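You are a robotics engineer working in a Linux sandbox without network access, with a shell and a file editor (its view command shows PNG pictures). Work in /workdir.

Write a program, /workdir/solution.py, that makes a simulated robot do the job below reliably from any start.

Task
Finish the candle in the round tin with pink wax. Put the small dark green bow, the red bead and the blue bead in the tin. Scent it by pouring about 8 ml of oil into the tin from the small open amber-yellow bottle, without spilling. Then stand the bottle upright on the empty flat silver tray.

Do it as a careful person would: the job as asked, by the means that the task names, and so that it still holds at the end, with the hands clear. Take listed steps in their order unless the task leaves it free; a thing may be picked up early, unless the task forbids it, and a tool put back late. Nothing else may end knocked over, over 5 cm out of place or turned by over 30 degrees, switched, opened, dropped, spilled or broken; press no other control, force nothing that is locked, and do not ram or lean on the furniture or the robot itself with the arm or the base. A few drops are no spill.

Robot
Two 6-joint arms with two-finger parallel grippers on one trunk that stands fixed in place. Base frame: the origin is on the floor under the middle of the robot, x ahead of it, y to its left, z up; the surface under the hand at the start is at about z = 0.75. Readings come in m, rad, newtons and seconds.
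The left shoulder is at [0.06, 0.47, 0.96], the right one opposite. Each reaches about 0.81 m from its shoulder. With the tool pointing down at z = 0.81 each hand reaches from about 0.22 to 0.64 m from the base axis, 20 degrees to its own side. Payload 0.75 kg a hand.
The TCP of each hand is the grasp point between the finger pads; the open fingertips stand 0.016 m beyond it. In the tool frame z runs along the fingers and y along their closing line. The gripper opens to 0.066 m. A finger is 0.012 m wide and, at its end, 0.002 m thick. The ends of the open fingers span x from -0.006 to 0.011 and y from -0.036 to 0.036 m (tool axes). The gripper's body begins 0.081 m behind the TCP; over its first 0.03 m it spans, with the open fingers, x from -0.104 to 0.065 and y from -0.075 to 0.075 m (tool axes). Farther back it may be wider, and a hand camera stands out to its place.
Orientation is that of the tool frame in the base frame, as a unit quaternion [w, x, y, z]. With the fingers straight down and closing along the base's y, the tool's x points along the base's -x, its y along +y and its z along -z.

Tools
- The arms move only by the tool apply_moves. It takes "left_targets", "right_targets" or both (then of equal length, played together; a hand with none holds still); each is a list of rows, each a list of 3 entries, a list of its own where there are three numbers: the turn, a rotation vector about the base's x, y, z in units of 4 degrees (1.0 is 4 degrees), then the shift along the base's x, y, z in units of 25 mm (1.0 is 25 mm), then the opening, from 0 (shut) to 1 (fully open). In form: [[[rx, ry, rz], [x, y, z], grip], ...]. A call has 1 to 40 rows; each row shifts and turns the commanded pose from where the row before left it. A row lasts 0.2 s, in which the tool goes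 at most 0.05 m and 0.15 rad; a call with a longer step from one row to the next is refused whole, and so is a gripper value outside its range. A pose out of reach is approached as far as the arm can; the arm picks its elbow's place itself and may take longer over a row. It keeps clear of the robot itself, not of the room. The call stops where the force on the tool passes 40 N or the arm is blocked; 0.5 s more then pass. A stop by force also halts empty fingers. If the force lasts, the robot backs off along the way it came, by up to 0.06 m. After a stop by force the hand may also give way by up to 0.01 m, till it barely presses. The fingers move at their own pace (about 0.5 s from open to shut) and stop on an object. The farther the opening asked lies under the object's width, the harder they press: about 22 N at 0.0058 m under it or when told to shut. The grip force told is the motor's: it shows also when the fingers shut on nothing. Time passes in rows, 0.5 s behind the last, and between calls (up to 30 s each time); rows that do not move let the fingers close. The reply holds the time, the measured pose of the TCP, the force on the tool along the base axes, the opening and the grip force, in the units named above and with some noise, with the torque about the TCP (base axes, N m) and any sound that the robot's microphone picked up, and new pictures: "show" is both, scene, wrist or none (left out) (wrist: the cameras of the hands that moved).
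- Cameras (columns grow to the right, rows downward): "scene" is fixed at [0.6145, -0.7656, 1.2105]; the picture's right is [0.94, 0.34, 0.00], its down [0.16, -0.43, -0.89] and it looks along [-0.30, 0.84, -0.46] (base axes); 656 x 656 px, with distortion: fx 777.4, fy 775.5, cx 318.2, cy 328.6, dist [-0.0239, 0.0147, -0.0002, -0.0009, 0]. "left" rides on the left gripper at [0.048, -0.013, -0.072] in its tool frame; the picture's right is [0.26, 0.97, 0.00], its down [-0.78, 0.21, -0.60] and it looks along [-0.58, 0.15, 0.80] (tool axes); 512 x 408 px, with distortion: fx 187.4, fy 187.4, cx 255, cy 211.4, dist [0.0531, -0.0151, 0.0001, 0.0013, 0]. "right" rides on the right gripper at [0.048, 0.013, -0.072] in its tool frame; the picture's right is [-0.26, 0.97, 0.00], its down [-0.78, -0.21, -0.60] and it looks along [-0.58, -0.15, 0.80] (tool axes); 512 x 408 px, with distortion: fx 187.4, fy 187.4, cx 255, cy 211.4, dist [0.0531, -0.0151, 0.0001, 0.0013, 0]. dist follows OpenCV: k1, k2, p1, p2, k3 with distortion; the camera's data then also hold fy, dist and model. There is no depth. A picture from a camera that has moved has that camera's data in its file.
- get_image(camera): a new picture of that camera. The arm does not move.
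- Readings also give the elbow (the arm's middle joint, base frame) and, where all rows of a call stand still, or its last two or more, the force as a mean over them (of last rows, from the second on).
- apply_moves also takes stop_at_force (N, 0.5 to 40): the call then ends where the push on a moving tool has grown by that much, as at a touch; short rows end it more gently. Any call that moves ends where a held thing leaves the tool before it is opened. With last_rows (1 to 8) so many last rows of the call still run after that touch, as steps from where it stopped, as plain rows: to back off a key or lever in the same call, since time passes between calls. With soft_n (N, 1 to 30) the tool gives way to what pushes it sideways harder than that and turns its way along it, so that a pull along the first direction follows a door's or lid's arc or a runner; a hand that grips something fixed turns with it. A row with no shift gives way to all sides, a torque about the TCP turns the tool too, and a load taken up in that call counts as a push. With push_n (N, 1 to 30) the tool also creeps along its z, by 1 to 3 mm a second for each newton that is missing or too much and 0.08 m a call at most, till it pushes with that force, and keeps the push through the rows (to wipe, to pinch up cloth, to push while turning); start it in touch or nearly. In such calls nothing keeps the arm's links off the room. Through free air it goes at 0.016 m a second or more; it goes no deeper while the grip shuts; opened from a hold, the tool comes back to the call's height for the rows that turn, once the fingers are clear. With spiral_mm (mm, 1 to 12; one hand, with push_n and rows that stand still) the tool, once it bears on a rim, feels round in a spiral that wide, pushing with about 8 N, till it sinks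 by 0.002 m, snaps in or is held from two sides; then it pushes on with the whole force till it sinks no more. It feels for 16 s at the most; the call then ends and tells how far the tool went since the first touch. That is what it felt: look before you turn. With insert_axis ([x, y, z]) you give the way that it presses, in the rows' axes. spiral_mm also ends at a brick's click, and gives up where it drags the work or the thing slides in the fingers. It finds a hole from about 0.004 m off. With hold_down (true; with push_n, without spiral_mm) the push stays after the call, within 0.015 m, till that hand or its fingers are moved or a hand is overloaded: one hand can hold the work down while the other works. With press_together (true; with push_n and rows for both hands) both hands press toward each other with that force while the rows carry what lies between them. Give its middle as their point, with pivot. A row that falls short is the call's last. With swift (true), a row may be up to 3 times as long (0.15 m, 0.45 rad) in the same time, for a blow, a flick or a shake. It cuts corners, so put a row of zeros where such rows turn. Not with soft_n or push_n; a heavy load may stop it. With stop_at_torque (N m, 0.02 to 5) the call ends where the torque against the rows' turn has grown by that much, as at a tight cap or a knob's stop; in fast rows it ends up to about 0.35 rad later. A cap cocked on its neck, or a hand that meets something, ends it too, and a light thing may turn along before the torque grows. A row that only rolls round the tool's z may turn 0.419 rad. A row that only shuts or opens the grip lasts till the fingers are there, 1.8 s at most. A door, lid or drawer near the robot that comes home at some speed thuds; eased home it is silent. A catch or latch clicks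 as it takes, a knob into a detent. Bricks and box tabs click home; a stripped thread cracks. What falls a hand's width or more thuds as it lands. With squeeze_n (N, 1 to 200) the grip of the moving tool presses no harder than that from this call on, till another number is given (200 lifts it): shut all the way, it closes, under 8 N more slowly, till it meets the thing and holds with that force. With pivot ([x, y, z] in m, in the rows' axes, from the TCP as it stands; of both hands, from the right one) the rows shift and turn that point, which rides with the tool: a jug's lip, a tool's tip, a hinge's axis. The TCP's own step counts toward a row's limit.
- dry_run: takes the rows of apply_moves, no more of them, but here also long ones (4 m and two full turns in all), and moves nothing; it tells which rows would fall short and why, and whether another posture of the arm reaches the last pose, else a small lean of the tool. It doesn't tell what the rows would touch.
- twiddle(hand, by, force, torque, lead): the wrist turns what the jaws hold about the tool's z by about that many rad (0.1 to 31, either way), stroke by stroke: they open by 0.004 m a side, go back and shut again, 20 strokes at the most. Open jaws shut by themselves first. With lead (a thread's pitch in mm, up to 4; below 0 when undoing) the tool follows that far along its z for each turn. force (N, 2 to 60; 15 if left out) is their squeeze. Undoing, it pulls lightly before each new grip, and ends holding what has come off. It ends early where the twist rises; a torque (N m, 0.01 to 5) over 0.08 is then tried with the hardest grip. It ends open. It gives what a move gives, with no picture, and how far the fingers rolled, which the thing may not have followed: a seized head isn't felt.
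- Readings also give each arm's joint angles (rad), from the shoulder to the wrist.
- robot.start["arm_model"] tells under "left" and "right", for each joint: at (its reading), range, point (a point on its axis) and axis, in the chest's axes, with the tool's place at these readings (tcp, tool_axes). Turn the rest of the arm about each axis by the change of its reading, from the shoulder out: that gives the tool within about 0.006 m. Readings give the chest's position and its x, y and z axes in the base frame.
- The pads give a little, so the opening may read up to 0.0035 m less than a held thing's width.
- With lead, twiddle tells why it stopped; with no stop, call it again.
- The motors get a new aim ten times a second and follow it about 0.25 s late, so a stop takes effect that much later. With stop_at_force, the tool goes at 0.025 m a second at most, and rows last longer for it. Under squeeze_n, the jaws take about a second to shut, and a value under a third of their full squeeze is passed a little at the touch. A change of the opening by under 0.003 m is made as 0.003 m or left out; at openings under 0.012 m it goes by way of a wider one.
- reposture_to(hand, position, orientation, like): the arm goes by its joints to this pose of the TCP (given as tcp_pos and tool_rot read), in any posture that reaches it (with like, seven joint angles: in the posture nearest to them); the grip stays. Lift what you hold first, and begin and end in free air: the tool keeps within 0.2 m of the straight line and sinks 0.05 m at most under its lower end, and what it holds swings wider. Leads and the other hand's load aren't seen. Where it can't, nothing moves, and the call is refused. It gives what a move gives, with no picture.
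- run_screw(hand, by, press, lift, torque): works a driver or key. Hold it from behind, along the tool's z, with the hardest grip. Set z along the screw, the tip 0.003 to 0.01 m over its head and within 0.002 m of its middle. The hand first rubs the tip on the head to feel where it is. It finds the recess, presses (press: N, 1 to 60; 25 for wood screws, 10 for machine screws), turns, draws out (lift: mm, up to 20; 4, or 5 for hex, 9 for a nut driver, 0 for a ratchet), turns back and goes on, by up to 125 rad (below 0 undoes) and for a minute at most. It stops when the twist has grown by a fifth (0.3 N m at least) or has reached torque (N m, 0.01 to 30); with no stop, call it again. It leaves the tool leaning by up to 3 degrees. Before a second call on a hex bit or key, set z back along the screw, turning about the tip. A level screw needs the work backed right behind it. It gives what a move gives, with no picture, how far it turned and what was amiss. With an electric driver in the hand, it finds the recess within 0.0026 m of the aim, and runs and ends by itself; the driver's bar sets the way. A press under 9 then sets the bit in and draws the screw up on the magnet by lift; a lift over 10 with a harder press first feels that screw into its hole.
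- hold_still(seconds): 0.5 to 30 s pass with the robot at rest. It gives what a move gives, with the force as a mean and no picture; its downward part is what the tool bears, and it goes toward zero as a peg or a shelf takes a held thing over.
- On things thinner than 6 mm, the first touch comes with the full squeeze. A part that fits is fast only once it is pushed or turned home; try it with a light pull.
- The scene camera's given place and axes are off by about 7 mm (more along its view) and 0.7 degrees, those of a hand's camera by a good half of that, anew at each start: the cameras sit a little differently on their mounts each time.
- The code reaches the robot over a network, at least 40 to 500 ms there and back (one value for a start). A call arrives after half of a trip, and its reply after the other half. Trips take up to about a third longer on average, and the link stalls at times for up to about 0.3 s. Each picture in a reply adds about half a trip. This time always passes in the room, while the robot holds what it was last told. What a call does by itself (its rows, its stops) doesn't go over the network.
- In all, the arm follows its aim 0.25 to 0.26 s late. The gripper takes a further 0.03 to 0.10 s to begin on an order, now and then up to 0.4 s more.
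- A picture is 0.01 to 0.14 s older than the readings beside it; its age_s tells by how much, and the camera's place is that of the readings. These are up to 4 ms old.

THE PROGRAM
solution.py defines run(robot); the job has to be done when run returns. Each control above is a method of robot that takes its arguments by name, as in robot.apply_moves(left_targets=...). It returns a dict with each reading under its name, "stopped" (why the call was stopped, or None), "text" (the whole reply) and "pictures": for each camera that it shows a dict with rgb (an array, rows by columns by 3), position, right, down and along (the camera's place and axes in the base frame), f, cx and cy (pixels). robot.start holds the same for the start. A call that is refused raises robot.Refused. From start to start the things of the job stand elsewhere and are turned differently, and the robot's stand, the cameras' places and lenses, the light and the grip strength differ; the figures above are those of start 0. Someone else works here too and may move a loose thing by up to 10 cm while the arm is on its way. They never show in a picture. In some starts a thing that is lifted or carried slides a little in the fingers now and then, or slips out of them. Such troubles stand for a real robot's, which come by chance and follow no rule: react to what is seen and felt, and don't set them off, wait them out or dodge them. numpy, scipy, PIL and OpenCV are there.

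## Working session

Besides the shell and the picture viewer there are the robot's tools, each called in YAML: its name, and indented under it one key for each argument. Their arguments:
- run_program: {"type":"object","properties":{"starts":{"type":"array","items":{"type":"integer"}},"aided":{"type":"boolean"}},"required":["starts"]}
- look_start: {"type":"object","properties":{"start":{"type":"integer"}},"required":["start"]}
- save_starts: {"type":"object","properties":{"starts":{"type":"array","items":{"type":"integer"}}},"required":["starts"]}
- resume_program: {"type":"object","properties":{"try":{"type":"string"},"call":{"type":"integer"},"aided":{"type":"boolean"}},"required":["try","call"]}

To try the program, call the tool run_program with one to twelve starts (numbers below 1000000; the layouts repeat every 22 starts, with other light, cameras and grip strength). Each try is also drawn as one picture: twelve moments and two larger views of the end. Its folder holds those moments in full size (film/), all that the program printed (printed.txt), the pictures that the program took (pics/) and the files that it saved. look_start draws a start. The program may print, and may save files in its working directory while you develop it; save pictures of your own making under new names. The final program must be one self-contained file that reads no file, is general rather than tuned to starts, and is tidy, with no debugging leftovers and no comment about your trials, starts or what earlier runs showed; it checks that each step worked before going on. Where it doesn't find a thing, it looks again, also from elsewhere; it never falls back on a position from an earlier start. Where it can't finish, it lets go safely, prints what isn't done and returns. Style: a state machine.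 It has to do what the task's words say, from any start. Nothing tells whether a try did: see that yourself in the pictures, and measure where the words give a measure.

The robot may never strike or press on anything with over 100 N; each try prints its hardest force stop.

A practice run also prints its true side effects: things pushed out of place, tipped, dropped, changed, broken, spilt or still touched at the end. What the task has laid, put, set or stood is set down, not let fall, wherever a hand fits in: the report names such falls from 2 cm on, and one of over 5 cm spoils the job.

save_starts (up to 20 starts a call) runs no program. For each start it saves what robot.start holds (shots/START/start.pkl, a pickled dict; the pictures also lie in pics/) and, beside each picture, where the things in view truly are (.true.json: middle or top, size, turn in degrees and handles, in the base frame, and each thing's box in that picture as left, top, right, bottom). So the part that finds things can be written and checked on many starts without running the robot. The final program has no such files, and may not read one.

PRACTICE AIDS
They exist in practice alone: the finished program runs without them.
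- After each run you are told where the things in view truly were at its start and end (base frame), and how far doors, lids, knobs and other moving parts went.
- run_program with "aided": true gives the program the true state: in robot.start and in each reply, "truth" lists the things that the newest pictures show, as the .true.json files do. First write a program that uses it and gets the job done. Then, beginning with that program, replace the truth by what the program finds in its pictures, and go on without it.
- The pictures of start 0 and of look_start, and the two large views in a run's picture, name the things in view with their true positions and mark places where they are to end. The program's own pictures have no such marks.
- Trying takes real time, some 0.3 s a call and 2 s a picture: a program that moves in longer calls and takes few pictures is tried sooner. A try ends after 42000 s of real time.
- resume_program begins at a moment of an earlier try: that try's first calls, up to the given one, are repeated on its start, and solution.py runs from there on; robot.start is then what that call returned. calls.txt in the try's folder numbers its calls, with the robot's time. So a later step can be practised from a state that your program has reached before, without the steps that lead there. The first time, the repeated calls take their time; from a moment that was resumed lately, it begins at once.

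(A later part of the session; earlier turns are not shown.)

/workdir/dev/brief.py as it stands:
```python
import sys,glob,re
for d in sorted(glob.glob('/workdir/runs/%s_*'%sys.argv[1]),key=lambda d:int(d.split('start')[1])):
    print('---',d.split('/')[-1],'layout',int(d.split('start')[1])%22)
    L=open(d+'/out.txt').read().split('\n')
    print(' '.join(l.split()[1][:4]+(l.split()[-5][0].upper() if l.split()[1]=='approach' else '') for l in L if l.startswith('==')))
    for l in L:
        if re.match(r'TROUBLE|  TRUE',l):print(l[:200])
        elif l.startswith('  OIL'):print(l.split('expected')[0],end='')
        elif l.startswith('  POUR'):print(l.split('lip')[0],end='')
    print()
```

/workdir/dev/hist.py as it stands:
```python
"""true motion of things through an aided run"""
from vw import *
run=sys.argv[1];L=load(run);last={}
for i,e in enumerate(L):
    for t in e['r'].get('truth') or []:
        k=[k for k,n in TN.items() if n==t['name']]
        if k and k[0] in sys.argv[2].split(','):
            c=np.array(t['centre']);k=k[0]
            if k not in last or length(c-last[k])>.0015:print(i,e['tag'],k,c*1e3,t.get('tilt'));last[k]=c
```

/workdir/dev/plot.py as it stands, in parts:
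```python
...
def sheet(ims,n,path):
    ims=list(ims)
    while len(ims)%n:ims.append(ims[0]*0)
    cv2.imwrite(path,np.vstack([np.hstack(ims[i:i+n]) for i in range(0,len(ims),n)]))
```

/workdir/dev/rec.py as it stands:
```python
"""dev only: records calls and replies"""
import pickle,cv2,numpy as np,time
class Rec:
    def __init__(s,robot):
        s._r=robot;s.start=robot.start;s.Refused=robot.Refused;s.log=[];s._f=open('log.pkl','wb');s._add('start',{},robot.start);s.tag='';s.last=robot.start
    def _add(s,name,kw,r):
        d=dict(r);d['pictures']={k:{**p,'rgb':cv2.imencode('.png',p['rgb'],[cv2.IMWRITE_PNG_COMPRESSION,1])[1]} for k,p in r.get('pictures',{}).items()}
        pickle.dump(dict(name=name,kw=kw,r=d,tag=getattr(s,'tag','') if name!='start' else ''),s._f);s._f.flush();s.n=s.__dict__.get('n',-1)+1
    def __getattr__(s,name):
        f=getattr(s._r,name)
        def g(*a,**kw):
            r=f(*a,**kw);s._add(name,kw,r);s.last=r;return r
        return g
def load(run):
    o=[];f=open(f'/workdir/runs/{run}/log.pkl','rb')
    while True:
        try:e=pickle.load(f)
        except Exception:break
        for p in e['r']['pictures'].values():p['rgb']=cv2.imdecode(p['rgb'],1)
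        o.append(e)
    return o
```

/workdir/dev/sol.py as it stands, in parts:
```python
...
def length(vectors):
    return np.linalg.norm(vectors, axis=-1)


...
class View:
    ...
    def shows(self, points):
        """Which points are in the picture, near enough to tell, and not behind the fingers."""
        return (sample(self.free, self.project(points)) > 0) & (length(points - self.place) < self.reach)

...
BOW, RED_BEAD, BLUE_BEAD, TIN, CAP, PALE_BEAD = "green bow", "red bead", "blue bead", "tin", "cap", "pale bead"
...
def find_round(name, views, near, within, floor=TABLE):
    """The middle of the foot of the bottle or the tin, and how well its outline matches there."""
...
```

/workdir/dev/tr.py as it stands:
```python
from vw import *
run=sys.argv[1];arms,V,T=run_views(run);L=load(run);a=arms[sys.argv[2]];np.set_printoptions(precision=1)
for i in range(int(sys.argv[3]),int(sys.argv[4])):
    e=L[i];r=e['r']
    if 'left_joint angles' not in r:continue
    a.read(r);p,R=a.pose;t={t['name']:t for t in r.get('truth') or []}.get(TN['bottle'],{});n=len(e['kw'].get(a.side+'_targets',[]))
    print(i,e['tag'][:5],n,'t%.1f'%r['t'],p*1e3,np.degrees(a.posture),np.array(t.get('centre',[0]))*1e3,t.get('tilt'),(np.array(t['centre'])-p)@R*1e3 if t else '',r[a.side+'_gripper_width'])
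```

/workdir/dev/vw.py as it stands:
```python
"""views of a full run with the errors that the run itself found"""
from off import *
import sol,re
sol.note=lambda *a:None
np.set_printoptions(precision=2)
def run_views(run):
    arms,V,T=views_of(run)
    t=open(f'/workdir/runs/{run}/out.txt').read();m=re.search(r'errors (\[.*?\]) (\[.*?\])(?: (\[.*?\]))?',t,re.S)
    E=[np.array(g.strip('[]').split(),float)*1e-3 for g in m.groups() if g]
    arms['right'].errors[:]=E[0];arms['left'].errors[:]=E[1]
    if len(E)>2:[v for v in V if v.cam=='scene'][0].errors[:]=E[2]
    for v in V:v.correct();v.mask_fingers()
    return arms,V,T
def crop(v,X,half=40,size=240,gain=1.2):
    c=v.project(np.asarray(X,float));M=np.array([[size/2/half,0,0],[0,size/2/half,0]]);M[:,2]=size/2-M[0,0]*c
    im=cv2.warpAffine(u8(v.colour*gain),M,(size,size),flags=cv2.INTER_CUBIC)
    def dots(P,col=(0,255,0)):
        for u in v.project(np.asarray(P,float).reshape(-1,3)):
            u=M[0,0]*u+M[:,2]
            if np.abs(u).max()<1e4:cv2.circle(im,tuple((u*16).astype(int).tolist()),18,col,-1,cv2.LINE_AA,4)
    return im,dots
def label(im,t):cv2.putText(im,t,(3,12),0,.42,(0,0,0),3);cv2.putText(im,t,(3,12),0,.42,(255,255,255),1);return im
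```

run_program:
  starts: [52,53,54,55,56,57,58,59]
  aided: true

```text
start 52: the program ran to its end; ended at 264 s after 171 calls; force stops 0; side effects: none; picture: runs/015_start52/film.png
truly, at the start (base frame, m): green resin bow middle [0.416, -0.36, 0.752], turned -37.0 degrees; candle tin middle [0.57, -0.192, 0.763], turned 94.0 degrees; red glass bead middle [0.301, -0.215, 0.757], turned -70.0 degrees; blue glass bead middle [0.64, -0.288, 0.757], turned 55.0 degrees; yellow fragrance oil bottle middle [0.547, -0.096, 0.783], turned -110.0 degrees; cooling tray middle [0.485, 0.159, 0.756], turned -165.0 degrees; yellow fragrance oil bottle cap middle [0.36, -0.09, 0.757], turned -90.0 degrees; white glass bead middle [0.48, -0.31, 0.757], turned -90.0 degrees; hot plate dial middle [0.625, -0.021, 0.778], turned to 0.0 degrees (shut 0.0, open 243.0); steel stirring spoon middle [0.678, 0.011, 0.858], turned 28.0 degrees; tweezers leaf middle [0.655, -0.399, 0.755], turned to -0.0 degrees (shut 6.0, open 0.0); steel tweezers middle [0.668, -0.408, 0.754], turned 1.0 degrees
truly, at the end (base frame, m): candle tin middle [0.573, -0.187, 0.763], turned 84.0 degrees; red glass bead middle [0.564, -0.18, 0.761], turned -70.0 degrees; blue glass bead middle [0.567, -0.196, 0.76], turned 7.0 degrees; yellow fragrance oil bottle middle [0.48, 0.09, 0.787], turned -79.0 degrees; cooling tray middle [0.485, 0.159, 0.756], turned -165.0 degrees; white glass bead middle [0.48, -0.31, 0.757], turned -90.0 degrees; glue gun plug middle [0.613, 0.483, 0.757], turned -70.0 degrees; kitchen scale tare button middle [0.539, 0.725, 0.769], slid to -0.0 (shut 0.0, open 0.002); steel tweezers middle [0.668, -0.408, 0.754], turned 1.0 degrees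; tweezers leaf middle [0.655, -0.399, 0.755], turned to -0.0 degrees (shut 6.0, open 0.0)
truly, parts that move: hot plate dial turns from 0 (shut) to 243 (open) degrees: 0 at the start, 0 to 0 on the way, 0 at the end; tweezers leaf turns from 6 (shut) to 0 (open) degrees: -0 at the start, -0 to -0 on the way, -0 at the end; blue socket button slides from 0 (shut) to 3 (open) mm: -0 at the start, -0 to -0 on the way, -0 at the end; yellow socket button slides from 0 (shut) to 3 (open) mm: -0 at the start, -0 to -0 on the way, -0 at the end; green socket button slides from 0 (shut) to 3 (open) mm: -0 at the start, -0 to -0 on the way, -0 at the end; red socket button slides from 0 (shut) to 3 (open) mm: -0 at the start, -0 to -0 on the way, -0 at the end; kitchen scale tare button slides from 0 (shut) to 2 (open) mm: -0 at the start, -0 to -0 on the way, -0 at the end
7.8 ml of 8 ml of oil are poured

start 53: the program ran to its end; ended at 526 s after 274 calls; force stops 0; side effects: none; picture: runs/015_start53/film.png
truly, at the start (base frame, m): green resin bow middle [0.346, -0.145, 0.752], turned -133.0 degrees; candle tin middle [0.435, -0.156, 0.763], turned 81.0 degrees; red glass bead middle [0.417, -0.263, 0.757], turned -67.0 degrees; blue glass bead middle [0.543, -0.155, 0.757], turned 23.0 degrees; yellow fragrance oil bottle middle [0.416, -0.076, 0.783], turned 57.0 degrees; cooling tray middle [0.468, 0.117, 0.756], turned 152.0 degrees; yellow fragrance oil bottle cap middle [0.36, -0.09, 0.757], turned -90.0 degrees; hot plate dial middle [0.625, -0.021, 0.778], turned to 0.0 degrees (shut 0.0, open 243.0); steel stirring spoon middle [0.678, 0.011, 0.858], turned 28.0 degrees; white glass bead middle [0.48, -0.31, 0.757],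 turned -90.0 degrees; steel melting pot middle [0.669, 0.029, 0.85], turned -97.0 degrees; hot plate middle [0.71, 0.016, 0.785], turned -91.0 degrees; blue socket button middle [0.676, 0.242, 0.781], slid to -0.0 (shut 0.0, open 0.003); hot plate plug middle [0.712, 0.22, 0.791], turned -95.0 degrees
truly, at the end (base frame, m): green resin bow middle [0.424, -0.16, 0.756], turned -63.0 degrees; candle tin middle [0.434, -0.154, 0.763], turned 79.0 degrees; red glass bead middle [0.447, -0.159, 0.761], turned -130.0 degrees; blue glass bead middle [0.431, -0.14, 0.761], turned 1.0 degrees; yellow fragrance oil bottle middle [0.451, 0.074, 0.787], turned 103.0 degrees; cooling tray middle [0.468, 0.117, 0.756], turned 152.0 degrees; white glass bead middle [0.48, -0.31, 0.757], turned -90.0 degrees; steel tweezers middle [0.668, -0.408, 0.754], turned 1.0 degrees; tweezers leaf middle [0.655, -0.4, 0.755], turned to -0.0 degrees (shut 6.0, open 0.0); yellow fragrance oil bottle cap middle [0.36, -0.09, 0.757], turned -90.0 degrees
truly, parts that move: hot plate dial turns from 0 (shut) to 243 (open) degrees: 0 at the start, 0 to 0 on the way, 0 at the end; blue socket button slides from 0 (shut) to 3 (open) mm: -0 at the start, -0 to -0 on the way, -0 at the end; tweezers leaf turns from 6 (shut) to 0 (open) degrees: -0 at the start, -0 to -0 on the way, -0 at the end; yellow socket button slides from 0 (shut) to 3 (open) mm: -0 at the start, -0 to -0 on the way, -0 at the end; green socket button slides from 0 (shut) to 3 (open) mm: -0 at the start, -0 to -0 on the way, -0 at the end; red socket button slides from 0 (shut) to 3 (open) mm: -0 at the start, -0 to -0 on the way, -0 at the end; kitchen scale tare button slides from 0 (shut) to 2 (open) mm: -0 at the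 start, -0 to -0 on the way, -0 at the end
nip: the green bow has moved
drop: the green bow is not seen in the tin
8.3 ml of 8 ml of oil are poured

start 54: the program ran to its end; ended at 417 s after 268 calls; force stops 0; side effects: none; picture: runs/015_start54/film.png
truly, at the start (base frame, m): green resin bow middle [0.502, -0.058, 0.752], turned -20.0 degrees; candle tin middle [0.395, -0.064, 0.763], turned 143.0 degrees; red glass bead middle [0.263, -0.097, 0.757], turned -137.0 degrees; blue glass bead middle [0.554, -0.204, 0.757], turned 3.0 degrees; yellow fragrance oil bottle middle [0.451, 0.098, 0.783], turned -108.0 degrees; cooling tray middle [0.425, 0.275, 0.756], turned -82.0 degrees; yellow fragrance oil bottle cap middle [0.31, 0.01, 0.757], turned -90.0 degrees; white glass bead middle [0.43, -0.21, 0.757], turned -90.0 degrees; hot plate dial middle [0.575, 0.079, 0.778], turned to 0.0 degrees (shut 0.0, open 243.0); steel stirring spoon middle [0.628, 0.111, 0.858], turned 28.0 degrees; steel melting pot middle [0.619, 0.129, 0.85], turned -97.0 degrees; tweezers leaf middle [0.605, -0.3, 0.755], turned to -0.0 degrees (shut 6.0, open 0.0); steel tweezers middle [0.618, -0.308, 0.754], turned 1.0 degrees; hot plate middle [0.66, 0.116, 0.785], turned -91.0 degrees; blue socket button middle [0.626, 0.342, 0.781], slid to -0.0 (shut 0.0, open 0.003); hot plate plug middle [0.662, 0.32, 0.791], turned -95.0 degrees
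truly, at the end (base frame, m): candle tin middle [0.394, -0.065, 0.763], turned 143.0 degrees; red glass bead middle [0.385, -0.055, 0.761], turned -179.0 degrees; blue glass bead middle [0.402, -0.055, 0.76], turned -97.0 degrees; yellow fragrance oil bottle middle [0.429, 0.274, 0.787], turned -54.0 degrees; cooling tray middle [0.425, 0.275, 0.756], turned -82.0 degrees; white glass bead middle [0.43, -0.21, 0.757], turned -90.0 degrees; glue gun plug middle [0.563, 0.582, 0.757], turned -70.0 degrees; yellow socket button middle [0.631, 0.399, 0.781], slid to -0.0 (shut 0.0, open 0.003); green socket button middle [0.635, 0.454, 0.781], slid to -0.0 (shut 0.0, open 0.003); glue gun cord middle [0.626, 0.473, 0.763]; blue socket button middle [0.626, 0.342, 0.781], slid to -0.0 (shut 0.0, open 0.003); red socket button middle [0.64, 0.511, 0.781], slid to -0.0 (shut 0.0, open 0.003); steel tweezers middle [0.618, -0.308, 0.754], turned 1.0 degrees; tweezers leaf middle [0.605, -0.3, 0.755], turned to -0.0 degrees (shut 6.0, open 0.0); orange socket button middle [0.644, 0.567, 0.781], slid to -0.0 (shut 0.0, open 0.003); power strip middle [0.654, 0.458, 0.765], turned -95.0 degrees
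truly, parts that move: hot plate dial turns from 0 (shut) to 243 (open) degrees: 0 at the start, 0 to 0 on the way, 0 at the end; tweezers leaf turns from 6 (shut) to 0 (open) degrees: -0 at the start, -0 to -0 on the way, -0 at the end; blue socket button slides from 0 (shut) to 3 (open) mm: -0 at the start, -0 to -0 on the way, -0 at the end; yellow socket button slides from 0 (shut) to 3 (open) mm: -0 at the start, -0 to -0 on the way, -0 at the end; green socket button slides from 0 (shut) to 3 (open) mm: -0 at the start, -0 to -0 on the way, -0 at the end; red socket button slides from 0 (shut) to 3 (open) mm: -0 at the start, -0 to -0 on the way, -0 at the end; orange socket button slides from 0 (shut) to 3 (open) mm: -0 at the start, -0 to -0 on the way, -0 at the end
nip: the right arm stopped: stopped in row 3 (right hand): the held thing left the tool; the commanded pose is now the measured one
grasp: the bottle is not seen in the hand
pour: the bottle is not seen in the hand
pour: the bottle is not seen in the hand
pour: the bottle is not seen in the hand
pour: the bottle is not seen in the hand
8.7 ml of 8 ml of oil are poured

start 55: the program ran to its end; ended at 452 s after 289 calls; force stops 0; side effects: none; picture: runs/015_start55/film.png
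truly, at the start (base frame, m): green resin bow middle [0.339, -0.075, 0.752], turned -179.0 degrees; candle tin middle [0.568, -0.003, 0.763], turned -45.0 degrees; red glass bead middle [0.269, -0.066, 0.757], turned 44.0 degrees; blue glass bead middle [0.384, -0.174, 0.757], turned -80.0 degrees; yellow fragrance oil bottle middle [0.461, 0.138, 0.783], turned 101.0 degrees; cooling tray middle [0.356, 0.327, 0.756], turned -129.0 degrees; yellow fragrance oil bottle cap middle [0.36, 0.01, 0.757], turned -90.0 degrees; white glass bead middle [0.48, -0.21, 0.757], turned -90.0 degrees; hot plate dial middle [0.625, 0.079, 0.778], turned to 0.0 degrees (shut 0.0, open 243.0); steel stirring spoon middle [0.678, 0.111, 0.858], turned 28.0 degrees; steel melting pot middle [0.669, 0.129, 0.85], turned -97.0 degrees
truly, at the end (base frame, m): candle tin middle [0.566, -0.005, 0.763], turned -45.0 degrees; red glass bead middle [0.555, -0.006, 0.76], turned 12.0 degrees; blue glass bead middle [0.566, 0.003, 0.76], turned -87.0 degrees; yellow fragrance oil bottle middle [0.373, 0.315, 0.787], turned 133.0 degrees; cooling tray middle [0.356, 0.327, 0.756], turned -129.0 degrees; white glass bead middle [0.48, -0.21, 0.757], turned -90.0 degrees; glue gun plug middle [0.613, 0.583, 0.757], turned -70.0 degrees; green socket button middle [0.685, 0.454, 0.781], slid to -0.0 (shut 0.0, open 0.003); glue gun cord middle [0.676, 0.473, 0.763]; blue socket button middle [0.676, 0.342, 0.781], slid to -0.0 (shut 0.0, open 0.003); red socket button middle [0.69, 0.511, 0.781], slid to -0.0 (shut 0.0, open 0.003)
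truly, parts that move: hot plate dial turns from 0 (shut) to 243 (open) degrees: 0 at the start, 0 to 0 on the way, 0 at the end; blue socket button slides from 0 (shut) to 3 (open) mm: -0 at the start, -0 to -0 on the way, -0 at the end; yellow socket button slides from 0 (shut) to 3 (open) mm: -0 at the start, -0 to -0 on the way, -0 at the end; green socket button slides from 0 (shut) to 3 (open) mm: -0 at the start, -0 to -0 on the way, -0 at the end; tweezers leaf turns from 6 (shut) to 0 (open) degrees: -0 at the start, -0 to -0 on the way, -0 at the end; red socket button slides from 0 (shut) to 3 (open) mm: -0 at the start, -0 to -0 on the way, -0 at the end
pour: the left arm stopped: stopped in row 8 (left hand): the held thing left the tool; the commanded pose is now the measured one
8.1 ml of 8 ml of oil are poured

start 56: the program ran to its end; ended at 392 s after 205 calls; force stops 0; side effects: none; picture: runs/015_start56/film.png
truly, at the start (base frame, m): green resin bow middle [0.509, -0.351, 0.752], turned 69.0 degrees; candle tin middle [0.574, -0.16, 0.763], turned -108.0 degrees; red glass bead middle [0.272, -0.158, 0.757], turned -11.0 degrees; blue glass bead middle [0.409, -0.151, 0.757], turned 113.0 degrees; yellow fragrance oil bottle middle [0.564, -0.011, 0.783], turned -120.0 degrees; cooling tray middle [0.476, 0.197, 0.756], turned 98.0 degrees; white glass bead middle [0.48, -0.31, 0.757], turned -90.0 degrees; yellow fragrance oil bottle cap middle [0.36, -0.09, 0.757], turned -90.0 degrees; tweezers leaf middle [0.655, -0.4, 0.755], turned to -0.0 degrees (shut 6.0, open 0.0); steel tweezers middle [0.668, -0.408, 0.754], turned 1.0 degrees; hot plate dial middle [0.625, -0.021, 0.778], turned to 0.0 degrees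 (shut 0.0, open 243.0); steel stirring spoon middle [0.678, 0.011, 0.858], turned 28.0 degrees
truly, at the end (base frame, m): candle tin middle [0.575, -0.16, 0.763], turned -109.0 degrees; red glass bead middle [0.561, -0.161, 0.761], turned -14.0 degrees; blue glass bead middle [0.574, -0.149, 0.76], turned 110.0 degrees; yellow fragrance oil bottle middle [0.417, 0.164, 0.787], turned -106.0 degrees; cooling tray middle [0.476, 0.197, 0.756], turned 98.0 degrees; white glass bead middle [0.48, -0.31, 0.757], turned -90.0 degrees; glue gun plug middle [0.613, 0.482, 0.757], turned -70.0 degrees; kitchen scale tare button middle [0.539, 0.725, 0.769], slid to -0.0 (shut 0.0, open 0.002); yellow fragrance oil bottle cap middle [0.36, -0.09, 0.757], turned -90.0 degrees; steel tweezers middle [0.668, -0.408, 0.754], turned 1.0 degrees; tweezers leaf middle [0.655, -0.4, 0.755], turned to -0.0 degrees (shut 6.0, open 0.0)
truly, parts that move: tweezers leaf turns from 6 (shut) to 0 (open) degrees: -0 at the start, -0 to -0 on the way, -0 at the end; hot plate dial turns from 0 (shut) to 243 (open) degrees: 0 at the start, 0 to 0 on the way, 0 at the end; blue socket button slides from 0 (shut) to 3 (open) mm: -0 at the start, -0 to -0 on the way, -0 at the end; green socket button slides from 0 (shut) to 3 (open) mm: -0 at the start, -0 to -0 on the way, -0 at the end; red socket button slides from 0 (shut) to 3 (open) mm: -0 at the start, -0 to -0 on the way, -0 at the end; yellow socket button slides from 0 (shut) to 3 (open) mm: -0 at the start, -0 to -0 on the way, -0 at the end; kitchen scale tare button slides from 0 (shut) to 2 (open) mm: -0 at the start, -0 to -0 on the way, -0 at the end
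7.7 ml of 8 ml of oil are poured

start 57: the program ran to its end; ended at 307 s after 196 calls; force stops 0; side effects: none; picture: runs/015_start57/film.png
truly, at the start (base frame, m): green resin bow middle [0.467, -0.367, 0.752], turned 7.0 degrees; candle tin middle [0.494, -0.128, 0.763], turned 163.0 degrees; red glass bead middle [0.488, -0.235, 0.757], turned 54.0 degrees; blue glass bead middle [0.446, -0.243, 0.757], turned 137.0 degrees; yellow fragrance oil bottle middle [0.557, 0.005, 0.783], turned -161.0 degrees; cooling tray middle [0.339, 0.263, 0.756], turned -165.0 degrees; white glass bead middle [0.48, -0.31, 0.757], turned -90.0 degrees; yellow fragrance oil bottle cap middle [0.36, -0.09, 0.757], turned -90.0 degrees; tweezers leaf middle [0.655, -0.399, 0.755], turned to -0.0 degrees (shut 6.0, open 0.0); steel tweezers middle [0.668, -0.408, 0.754], turned 1.0 degrees; hot plate dial middle [0.625, -0.021, 0.778], turned to 0.0 degrees (shut 0.0, open 243.0); steel stirring spoon middle [0.678, 0.011, 0.858], turned 28.0 degrees
truly, at the end (base frame, m): candle tin middle [0.497, -0.13, 0.763], turned 156.0 degrees; red glass bead middle [0.499, -0.118, 0.761], turned 141.0 degrees; blue glass bead middle [0.497, -0.136, 0.766], turned 156.0 degrees; yellow fragrance oil bottle middle [0.341, 0.266, 0.787], turned -35.0 degrees; cooling tray middle [0.339, 0.263, 0.756], turned -165.0 degrees; white glass bead middle [0.48, -0.31, 0.757], turned -90.0 degrees; glue gun plug middle [0.613, 0.483, 0.757], turned -70.0 degrees; steel tweezers middle [0.668, -0.408, 0.754], turned 1.0 degrees; tweezers leaf middle [0.655, -0.399, 0.755], turned to -0.0 degrees (shut 6.0, open 0.0); red socket button middle [0.69, 0.411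, 0.781], slid to -0.0 (shut 0.0, open 0.003); orange socket button middle [0.694, 0.467, 0.781], slid to -0.0 (shut 0.0, open 0.003); yellow fragrance oil bottle cap middle [0.36, -0.09, 0.757], turned -90.0 degrees; glue gun cord middle [0.676, 0.373, 0.763]; green socket button middle [0.685, 0.354, 0.781], slid to -0.0 (shut 0.0, open 0.003)
truly, parts that move: tweezers leaf turns from 6 (shut) to 0 (open) degrees: -0 at the start, -0 to -0 on the way, -0 at the end; hot plate dial turns from 0 (shut) to 243 (open) degrees: 0 at the start, 0 to 0 on the way, 0 at the end; blue socket button slides from 0 (shut) to 3 (open) mm: -0 at the start, -0 to -0 on the way, -0 at the end; yellow socket button slides from 0 (shut) to 3 (open) mm: -0 at the start, -0 to -0 on the way, -0 at the end; green socket button slides from 0 (shut) to 3 (open) mm: -0 at the start, -0 to -0 on the way, -0 at the end; red socket button slides from 0 (shut) to 3 (open) mm: -0 at the start, -0 to -0 on the way, -0 at the end; kitchen scale tare button slides from 0 (shut) to 2 (open) mm: -0 at the start, -0 to -0 on the way, -0 at the end; pink table drawer slides from 0 (shut) to 210 (open) mm: 0 at the start, 0 to 0 on the way, 0 at the end
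7.7 ml of 8 ml of oil are poured

start 58: the program ran to its end; ended at 253 s after 154 calls; force stops 0; side effects: none; picture: runs/015_start58/film.png
truly, at the start (base frame, m): green resin bow middle [0.468, -0.261, 0.752], turned -14.0 degrees; candle tin middle [0.441, -0.149, 0.763], turned -92.0 degrees; red glass bead middle [0.281, -0.143, 0.757], turned 143.0 degrees; blue glass bead middle [0.567, -0.284, 0.757], turned 98.0 degrees; yellow fragrance oil bottle middle [0.33, -0.015, 0.783], turned -35.0 degrees; cooling tray middle [0.463, 0.155, 0.756], turned 92.0 degrees; yellow fragrance oil bottle cap middle [0.36, -0.09, 0.757], turned -90.0 degrees; white glass bead middle [0.48, -0.31, 0.757], turned -90.0 degrees; hot plate dial middle [0.625, -0.021, 0.778], turned to 0.0 degrees (shut 0.0, open 243.0); steel stirring spoon middle [0.678, 0.011, 0.858], turned 28.0 degrees; steel melting pot middle [0.669, 0.029, 0.85], turned -97.0 degrees; hot plate middle [0.71, 0.016, 0.785], turned -91.0 degrees; tweezers leaf middle [0.655, -0.4, 0.755], turned to -0.0 degrees (shut 6.0, open 0.0); steel tweezers middle [0.668, -0.408, 0.754], turned 1.0 degrees
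truly, at the end (base frame, m): candle tin middle [0.44, -0.146, 0.763], turned -99.0 degrees; red glass bead middle [0.426, -0.141, 0.76], turned -117.0 degrees; blue glass bead middle [0.437, -0.157, 0.76], turned -147.0 degrees; yellow fragrance oil bottle middle [0.398, 0.131, 0.787], turned -19.0 degrees; cooling tray middle [0.463, 0.155, 0.756], turned 92.0 degrees; white glass bead middle [0.48, -0.31, 0.757], turned -90.0 degrees; steel tweezers middle [0.668, -0.408, 0.754], turned 1.0 degrees; tweezers leaf middle [0.655, -0.4, 0.755], turned to -0.0 degrees (shut 6.0, open 0.0); yellow fragrance oil bottle cap middle [0.36, -0.09, 0.757], turned -90.0 degrees
truly, parts that move: hot plate dial turns from 0 (shut) to 243 (open) degrees: 0 at the start, 0 to 0 on the way, 0 at the end; tweezers leaf turns from 6 (shut) to 0 (open) degrees: -0 at the start, -0 to -0 on the way, -0 at the end; blue socket button slides from 0 (shut) to 3 (open) mm: -0 at the start, -0 to -0 on the way, -0 at the end; yellow socket button slides from 0 (shut) to 3 (open) mm: -0 at the start, -0 to -0 on the way, -0 at the end; green socket button slides from 0 (shut) to 3 (open) mm: -0 at the start, -0 to -0 on the way, -0 at the end; red socket button slides from 0 (shut) to 3 (open) mm: -0 at the start, -0 to -0 on the way, -0 at the end
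8.0 ml of 8 ml of oil are poured

start 59: the program ran to its end; ended at 271 s after 164 calls; force stops 0; side effects: none; picture: runs/015_start59/film.png
truly, at the start (base frame, m): green resin bow middle [0.619, -0.225, 0.752], turned -50.0 degrees; candle tin middle [0.492, -0.105, 0.763], turned -52.0 degrees; red glass bead middle [0.371, -0.1, 0.757], turned -115.0 degrees; blue glass bead middle [0.61, -0.129, 0.757], turned 148.0 degrees; yellow fragrance oil bottle middle [0.57, 0.089, 0.783], turned -44.0 degrees; cooling tray middle [0.39, 0.119, 0.756], turned 3.0 degrees; yellow fragrance oil bottle cap middle [0.41, -0.04, 0.757], turned -90.0 degrees; white glass bead middle [0.53, -0.26, 0.757], turned -90.0 degrees; hot plate dial middle [0.675, 0.029, 0.778], turned to 0.0 degrees (shut 0.0, open 243.0); steel stirring spoon middle [0.728, 0.061, 0.858], turned 28.0 degrees; steel melting pot middle [0.719, 0.079, 0.85], turned -97.0 degrees
truly, at the end (base frame, m): candle tin middle [0.492, -0.104, 0.763], turned -51.0 degrees; red glass bead middle [0.493, -0.115, 0.761], turned -90.0 degrees; blue glass bead middle [0.506, -0.109, 0.761], turned 177.0 degrees; yellow fragrance oil bottle middle [0.389, 0.115, 0.787], turned -9.0 degrees; cooling tray middle [0.39, 0.119, 0.756], turned 3.0 degrees; white glass bead middle [0.53, -0.26, 0.757], turned -90.0 degrees; glue gun plug middle [0.663, 0.532, 0.757], turned -70.0 degrees
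truly, parts that move: hot plate dial turns from 0 (shut) to 243 (open) degrees: 0 at the start, 0 to 0 on the way, 0 at the end; blue socket button slides from 0 (shut) to 3 (open) mm: -0 at the start, -0 to -0 on the way, -0 at the end; yellow socket button slides from 0 (shut) to 3 (open) mm: -0 at the start, -0 to -0 on the way, -0 at the end; green socket button slides from 0 (shut) to 3 (open) mm: -0 at the start, -0 to -0 on the way, -0 at the end; tweezers leaf turns from 6 (shut) to 0 (open) degrees: -0 at the start, -0 to -0 on the way, -0 at the end; pink table drawer slides from 0 (shut) to 210 (open) mm: 0 at the start, 0 to 0 on the way, 0 at the end
7.6 ml of 8 ml of oil are poured
```

```bash
cd /workdir; python3 dev/brief.py 015 | cut -c1-330; cd dev; python3 hist.py 015_start53 "green bow"; python3 hist.py 015_start54 "green bow" | head -8;  sed -n '/== approach green/,/== survey/p' ../runs/015_start53/out.txt | head -50
```

```text
--- 015_start52 layout 8
surv choo apprR nip deli drop choo apprR nip deli drop choo apprR nip deli drop choo apprR gras deli pour pour pour pour stan insp choo park
  OIL 10.62 0.9   POUR [88.4  87.93  0.  ] from 10.62 keep 6.62   TRUE tilt 87 lip onward -6.6 aside 4.6 over rim 44.7
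  OIL 6.9 0.82   POUR [92.35 91.94 -0.42] from 6.9 keep 2.83   TRUE tilt 88 lip onward -4.7 aside 4.4 over rim 42.4
  OIL 4.92 0.75   POUR [92.69 93.14 -0.21] from 4.92 keep 2.73   TRUE tilt 91 lip onward -4.0 aside 6.8 over rim 40.7
  OIL 2.77 0.66 
--- 015_start53 layout 9
surv choo apprR nip reco surv choo apprR nip deli drop reco surv choo apprR nip deli drop choo apprR nip deli drop choo apprR nip deli drop choo apprR gras deli pour pour pour pour stan insp choo park
TROUBLE the green bow has moved
TROUBLE the green bow is not seen in the tin
  OIL 10.77 0.8   POUR [88.23 88.3   0.  ] from 10.77 keep 6.77   TRUE tilt 88 lip onward -7.3 aside -2.1 over rim 48.5
  OIL 6.6 0.9   POUR [92.17 92.17 -0.42] from 6.6 keep 2.97   TRUE tilt 92 lip onward -5.2 aside -4.0 over rim 45.2
  OIL 3.45 0.79   POUR [92.75 92.69 -0.05] from 3.45 keep 2.81   TRUE tilt 93 lip onward -10.2 aside 0.9 over rim 46.9
  OIL 2.46 0.72 
--- 015_start54 layout 10
surv choo apprR nip reco surv choo apprR nip deli drop choo apprR nip deli drop choo apprR nip deli drop choo apprL gras reco deli pour reco deli pour reco deli pour reco deli pour reco deli pour regr choo apprL gras deli pour pour pour pour stan insp choo park
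TROUBLE the right arm stopped: stopped in row 3 (right hand): the held thing left the tool; the commanded pose is now the measured one
TROUBLE the bottle is not seen in the hand
TROUBLE the bottle is not seen in the hand
TROUBLE the bottle is not seen in the hand
TROUBLE the bottle is not seen in the hand
TROUBLE the bottle is not seen in the hand
  OIL 10.71 0.71   POUR [88.3  88.46  0.  ] from 10.71 keep 6.71   TRUE tilt 88 lip onward -10.6 aside -0.4 over rim 35.4
  OIL 6.76 0.82   POUR [93.48 93.22  0.82] from 6.76 keep 2.91   TRUE tilt 92 lip onward -8.1 aside 3.0 over rim 37.6
  OIL 3.45 0.58   POUR [93.18 93.29  0.29] from 3.45 keep 2.74   TRUE tilt 93 lip onward -8.2 aside 1.2 over rim 36.6
  OIL 2.0 0.62 
--- 015_start55 layout 11
surv choo apprR nip deli drop choo apprR nip deli drop choo apprR nip deli drop choo apprL gras deli pour reco surv choo apprL gras deli pour pour regr choo apprL gras deli pour pour pour pour stan insp choo park
  OIL 10.75 0.9 TROUBLE the left arm stopped: stopped in row 8 (left hand): the held thing left the tool; the commanded pose is now the measured one
  POUR [88.25 87.82  0.  ] from 10.75 keep 6.75   TRUE tilt 89 lip onward -6.4 aside 3.0 over rim 81.8
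  OIL 5.03 0.61   POUR [91.08 90.57 -1.64] from 5.03 keep 2.87   TRUE tilt 87 lip onward -10.1 aside -0.4 over rim 52.2
  OIL 6.18 0.67   POUR [92.15 91.49 -0.49] from 6.18 keep 2.93   TRUE tilt 89 lip onward -5.0 aside -3.0 over rim 47.6
  OIL 5.15 0.84   POUR [92.69 91.86 -0.02] from 5.15 keep 2.87   TRUE tilt 91 lip onward -2.4 aside -0.5 over rim 45.4
  OIL 2.67 0.84 
--- 015_start56 layout 12
surv choo apprR nip deli drop choo apprR nip deli drop choo apprR nip deli drop choo apprR gras deli pour pour pour pour pour pour stan insp choo park
  OIL 10.79 0.85   POUR [88.22 87.72  0.  ] from 10.79 keep 6.79   TRUE tilt 87 lip onward -6.0 aside -0.5 over rim 44.8
  OIL 6.49 0.86   POUR [91.76 91.62 -0.82] from 6.49 keep 2.98   TRUE tilt 91 lip onward -1.4 aside 2.3 over rim 39.6
  OIL 3.59 0.76   POUR [93.06 92.71  0.29] from 3.59 keep 2.83   TRUE tilt 92 lip onward -6.3 aside 3.1 over rim 40.9
  OIL 3.55 0.77   POUR [93.2  92.89  0.42] from 3.55 keep 2.83   TRUE tilt 93 lip onward -6.4 aside 2.8 over rim 39.8
  OIL 3.32 0.77   POUR [93.34 93.1   0.55] from 3.32 keep 2.82   TRUE tilt 93 lip onward -7.3 aside 2.9 over rim 37.7
  OIL 3.07 0.74 
--- 015_start57 layout 13
surv choo apprR nip deli drop choo apprR nip deli drop choo apprR nip deli drop choo apprR gras deli pour pour pour pour stan hand choo apprL gras deli stan insp choo park
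  OIL 11.47 0.88   POUR [87.53 87.34  0.  ] from 11.47 keep 7.47   TRUE tilt 88 lip onward -13.8 aside 6.8 over rim 37.1
  OIL 6.66 0.95   POUR [89.29 89.23 -2.43] from 6.66 keep 3.63   TRUE tilt 90 lip onward -7.7 aside 6.3 over rim 46.9
  OIL 4.75 0.89   POUR [89.64 89.7  -2.19] from 4.75 keep 3.54   TRUE tilt 92 lip onward -9.7 aside 1.3 over rim 37.7
  OIL 3.81 0.77 
--- 015_start58 layout 14
surv choo apprR nip deli drop choo apprR nip deli drop choo apprR nip deli drop choo apprR gras deli pour pour pour stan insp choo park
  OIL 11.26 0.88   POUR [87.74 87.58  0.  ] from 11.26 keep 7.26   TRUE tilt 88 lip onward -5.5 aside 0.2 over rim 36.9
  OIL 7.05 0.94   POUR [91.75 91.81 -0.2 ] from 7.05 keep 3.45   TRUE tilt 92 lip onward -5.5 aside 1.6 over rim 42.4
  OIL 3.21 0.85 
--- 015_start59 layout 15
surv choo apprR nip deli drop choo apprR nip deli drop choo apprR nip deli drop choo apprL gras deli pour pour pour stan insp choo park
  OIL 10.85 0.94   POUR [88.16 88.    0.  ] from 10.85 keep 6.85   TRUE tilt 87 lip onward -7.6 aside -1.8 over rim 38.7
  OIL 7.05 0.86   POUR [91.54 91.38 -0.93] from 7.05 keep 3.06   TRUE tilt 92 lip onward -3.0 aside 0.2 over rim 39.7
  OIL 3.24 0.82 
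0  green bow [ 346. -145.  752.] 0
40 nip:green bow green bow [293. -94. 753.] 0
41 nip:green bow green bow [288. -90. 752.] 0
93 nip:green bow green bow [288. -90. 792.] 0
95 drop:green bow green bow [ 440. -157.  792.] 20
97 drop:green bow green bow [ 440. -155.  793.] 20
98 drop:green bow green bow [ 438. -155.  770.] 20
99 drop:green bow green bow [489. -51. 752.] 0
156 nip:green bow green bow [488. -54. 788.] 1
158 drop:green bow green bow [ 438. -153.  798.] 11
160 drop:green bow green bow [ 433. -153.  794.] 10
161 drop:green bow green bow [ 434. -156.  775.] 10
162 drop:green bow green bow [ 423. -157.  758.] 168
184 drop:red bead green bow [ 423. -157.  756.] 180
209 drop:blue bead green bow [ 424. -156.  757.] 178
239 pour:bottle green bow [ 425. -159.  756.] 180
240 pour:bottle green bow [ 425. -162.  756.] 180
255 pour:bottle green bow [ 425. -160.  756.] 180
0  green bow [502. -58. 752.] 0
54 nip:green bow green bow [473. -62. 752.] 0
104 nip:green bow green bow [469. -61. 753.] 0
105 nip:green bow green bow [469. -60. 783.] 1
107 drop:green bow green bow [393. -67. 794.] 1
109 drop:green bow green bow [395. -63. 796.] 1
110 drop:green bow green bow [394. -64. 793.] 1
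111 drop:green bow green bow [392. -67. 771.] 0
== approach green bow right call 37 cpu 11
  travel 38 [-3.34 -3.01 -7.92] [ 0.84  0.41  1.87 -0.01  0.7   0.06] top 1.007
  see green bow right [ 348.41 -146.99] moved [0.14 0.97] 1.91
== nip green bow right call 39 cpu 11
  reach [-1.16 -0.33 -0.33]
  see green bow right [290.35 -91.48] moved [-58.06  55.51] 2.0
TROUBLE the green bow has moved
== recover green bow right call 41 cpu 11
== survey green bow right call 44 cpu 11
== approach green bow right call 81 cpu 18
  travel 43 [-3.89 -5.04 -6.92] [1.01 0.51 1.68 0.01 0.97 0.48] top 1.005
  see green bow right [290.77 -92.56] moved [0.84 0.88] 1.94
== nip green bow right call 83 cpu 18
  reach [ 0.97 -0.1   0.18]
  see green bow right [291.2  -92.12] moved [0.43 0.44] 1.95
  reach [ 0.03  0.07 -0.61]
  see green bow right [291.31 -92.07] moved [0.11 0.05] 2.01
  reach [-0.08  0.02 -0.61]
  down [0.63 0.87 2.46]
  closed 0.0118
== deliver green bow right call 93 cpu 18
  see bottle scene [418.39 -80.49] moved [ 0.73 -0.73] 0.54
  see tin scene [ 436.82 -160.02] moved [0.83 0.33] 0.93
  see tray scene [466. 108.] moved [-8. -4.] 0.63
  see red bead scene [ 417.82 -265.95] moved [0.74 0.14] 2.04
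  see blue bead scene [ 543.28 -159.61] moved [-0.38 -0.31] 1.93
== drop green bow right call 94 cpu 18
  travel 33 [ 1.66 -1.05 -0.54] [ 0.77  0.56  1.69 -0.39  0.68  1.05] top 0.815
  see tin right [ 436.35 -159.06] moved [0.36 1.29] 0.72
  reach [1.14 0.41 0.48]
  reach [-0.81 -0.49 -2.4 ]
  wax green bow 1741 0
TROUBLE the green bow is not seen in the tin
== recover green bow right call 102 cpu 19
== survey green bow right call 105 cpu 19
== approach green bow right call 142 cpu 25
  travel 56 [ -7.17  -1.85 -11.52] [ 0.63  0.84  1.17  0.54  0.91 -1.22] top 1.004
  see green bow right [491.47 -53.28] moved [-0.05  1.03] 1.99
== nip green bow right call 144 cpu 25
  reach [-0.63 -0.16  0.37]
  see green bow right [491.92 -53.66] moved [ 0.45 -0.39] 1.9
  reach [ 1.15 -0.29  0.04]
  see green bow right [491.65 -54.26] moved [-0.26 -0.6 ] 1.79
  reach [1.42 0.31 0.04]
  down [1.2  1.35 2.18]
  closed 0.0118
== deliver green bow right call 156 cpu 25
  NOT SEEN bottle scene [421.71 -79.62] moved [4.19 0.02] 0.38
  NOT SEEN tin scene [ 437.14 -163.54] moved [ 1.08 -3.35] 0.42
  see tray scene [466. 108.] moved [-8. -4.] 0.63
```

```bash
cd /workdir/dev; python3 - <<'E'
from vw import *
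ims=[]
for run in ('015_start53','015_start58','015_start54'):
    arms,V,T=run_views(run);c=[]
    for v in V:
        t={t['name']:t for t in v.truth or []}.get('candle tin')
        if t and v.arm and v.tag.split(':')[0] in('survey','approach','nip','drop') and v.i<100:
            X=np.array(t['centre']);d=v.place-X;el=np.degrees(np.arcsin(d[2]/length(d)))
            if v.shows(X+[0,0,.005]) and 35<el<75:c.append((length(d),el,v,X))
    for d,el,v,X in sorted(c,key=lambda a:a[0])[:4]:
        X=find_round(TIN,[v],X,.02)[0]
        im,dots=crop(v,X+[0,0,.015],.035*187/d,380,1.2);dots([X+[0,0,z] for z in (.011,.016,.021,.026)]+.004*v.axes[:,0])
        ims.append(label(im,f'{run} {v.i} d{d:.2f} el{el:.0f}'))
sheet(ims,4,'/workdir/viz/a.png')
E
python3 tr.py 015_start53 right 95 102 | cut -c1-90; python3 - <<'E'
import sys;sys.path.insert(0,'/workdir/dev')
from rec import load
L=load('015_start53')
for i in range(97,101):print(L[i]['r']['text'][-700:].replace('\n',' | ')[:700]);print()
E
```

```text
95 drop: 14 t209.6 [ 443.7 -161.4  808.9] [ 44.2  31.9  96.6 -22.3  39.2  59.9] [416. -76.
97 drop: 1 t211.0 [ 443.5 -158.6  809.9] [ 44.5  32.1  96.2 -22.6  39.5  60.3] [416. -76. 
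98 drop: 2 t212.2 [ 441.5 -159.6  787.1] [ 44.6  34.5  97.1 -24.2  36.4  63. ] [416. -76. 
99 drop: 4 t214.2 [ 441.5 -159.7  786.7] [ 44.6  34.5  97.2 -24.3  36.2  63.2] [416. -76. 
100 drop: 4 t215.8 [ 442.6 -156.5  834.5] [ 44.5  29.4  95.1 -20.1  42.8  57.7] [416. -76.
101 drop: 4 t218.0 [ 443.2 -156.   835.1] [ 44.5  29.4  95.  -20.1  42.8  57.8] [416. -76.
left_ft_force: [1.4, -0.1, 0.2] | left_ft_torque: [0.0, 0.02, 0.04] | left_gripper_width: 0.066 | left_grasp_force: 0.0 | left_joint angles: [0.087, -0.4, 0.0, 2.157, -0.038, 1.405, 0.079] | left_elbow: [-0.002, 0.475, 1.2589] | right_tcp_pos: [0.4426, -0.1592, 0.8085] | right_tool_rot: [0.165, -0.006, 0.986, -0.006] | right_ft_force: [-6.0, -5.7, 0.9] | right_ft_torque: [-0.09, 0.13, -0.07] | right_gripper_width: 0.0116 | right_grasp_force: 14.0 | right_joint angles: [0.777, 0.559, 0.0, 1.677, -0.37, 0.705, 1.021] | right_elbow: [0.209, -0.323, 1.183] | right joints allow a turn about the tool's z of: [1.92, -4.014] | chest position: [-0.0001, -0.0, 0.9598] | chest axes: [[1.0, 0.0, 0.0], [

t_force: [1.6, -0.1, -0.1] | left_ft_torque: [-0.01, -0.03, 0.01] | left_gripper_width: 0.066 | left_grasp_force: 0.1 | left_joint angles: [0.087, -0.401, 0.0, 2.157, -0.038, 1.405, 0.079] | left_elbow: [-0.002, 0.475, 1.2589] | right_tcp_pos: [0.4409, -0.1601, 0.7861] | right_tool_rot: [0.166, -0.002, 0.986, -0.004] | right_ft_force: [3.1, 3.9, 5.0] | right_ft_torque: [-0.27, 0.26, -0.09] | right_gripper_width: 0.0116 | right_grasp_force: 14.2 | right_joint angles: [0.778, 0.602, 0.0, 1.693, -0.398, 0.651, 1.068] | right_elbow: [0.2159, -0.316, 1.174] | right joints allow a turn about the tool's z of: [1.92, -4.014] | chest position: [-0.0001, -0.0, 0.9598] | chest axes: [[1.0, 0.0, 0.0], [

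torque: [0.01, 0.03, 0.02] | left_gripper_width: 0.066 | left_grasp_force: 0.0 | left_joint angles: [0.087, -0.401, 0.0, 2.157, -0.038, 1.405, 0.079] | left_elbow: [-0.002, 0.475, 1.2589] | right_tcp_pos: [0.441, -0.1601, 0.7857] | right_tool_rot: [0.166, -0.002, 0.986, -0.004] | right_ft_force: [-3.3, -3.6, -0.2] | right_mean force: [-1.11, -1.57, 0.03] | right_ft_torque: [0.31, -0.17, 0.13] | right_gripper_width: 0.0186 | right_grasp_force: 0.1 | right_joint angles: [0.778, 0.602, 0.0, 1.695, -0.4, 0.648, 1.072] | right_elbow: [0.2159, -0.316, 1.174] | right joints allow a turn about the tool's z of: [1.92, -4.014] | chest position: [-0.0001, -0.0, 0.9598] | chest axes: [[1.0, 0.0, 0.0], [

ft_force: [1.8, -0.4, -0.5] | left_ft_torque: [0.0, -0.02, 0.0] | left_gripper_width: 0.066 | left_grasp_force: 0.0 | left_joint angles: [0.087, -0.401, 0.0, 2.157, -0.038, 1.405, 0.079] | left_elbow: [-0.002, 0.475, 1.2589] | right_tcp_pos: [0.4421, -0.1575, 0.8327] | right_tool_rot: [0.161, -0.006, 0.987, -0.001] | right_ft_force: [-2.5, -3.1, -9.3] | right_ft_torque: [0.26, -0.23, 0.12] | right_gripper_width: 0.0186 | right_grasp_force: 0.0 | right_joint angles: [0.777, 0.513, 0.0, 1.658, -0.326, 0.764, 0.976] | right_elbow: [0.2019, -0.33, 1.1919] | right joints allow a turn about the tool's z of: [2.094, -4.014] | chest position: [-0.0001, -0.0, 0.9598] | chest axes: [[1.0, 0.0, 0.0], [
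```

View /workdir/viz/a.png

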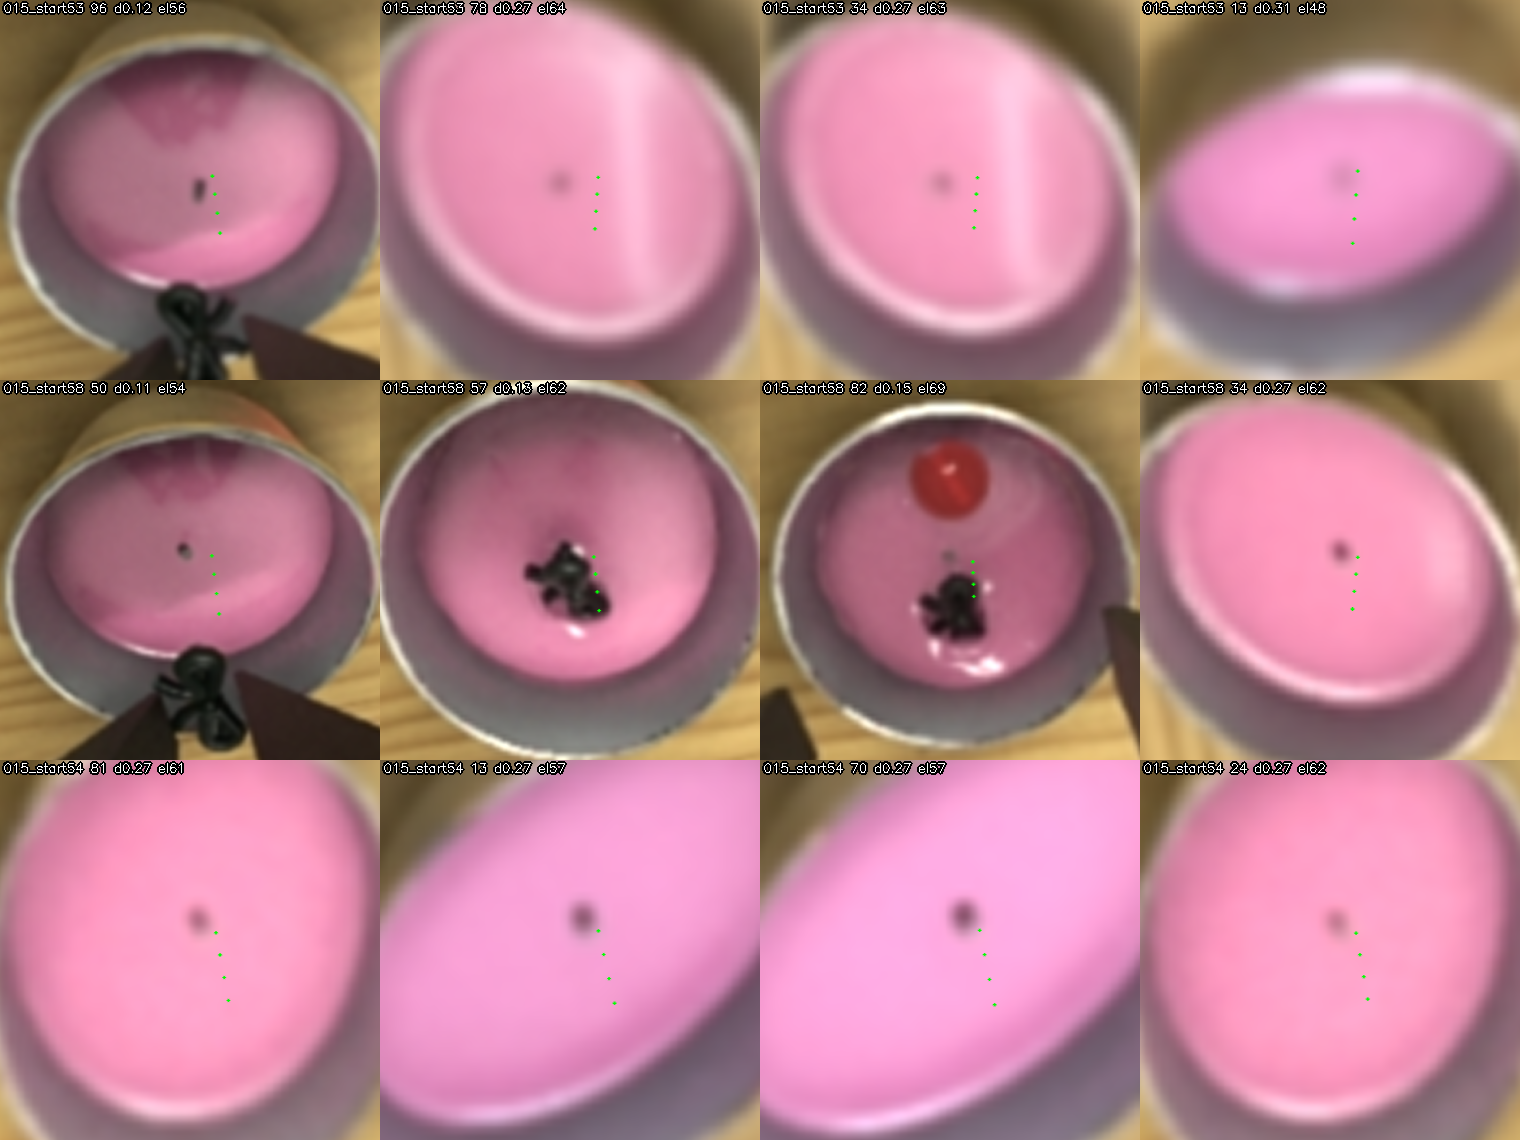

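```bash
cd /workdir; cat > solution.py <<'E'
def run(robot):
    def show(r):
        t={t['name']:t for t in r['truth']}
        b,n=t.get('green resin bow',{}),t.get('candle tin',{})
        print(r.get('t'),r.get('right_gripper_width'),b.get('centre'),b.get('tilt'),b.get('yaw'),n.get('centre'),n.get('yaw'),n.get('tilt'))
    show(robot.start)
    r=robot.apply_moves(right_targets=[[[0,0,0],[0,0,0],0.0186/0.066]]*4);show(r)
    for i in range(3):show(robot.get_image(camera='scene'))
E
```

```text
(no output)
```

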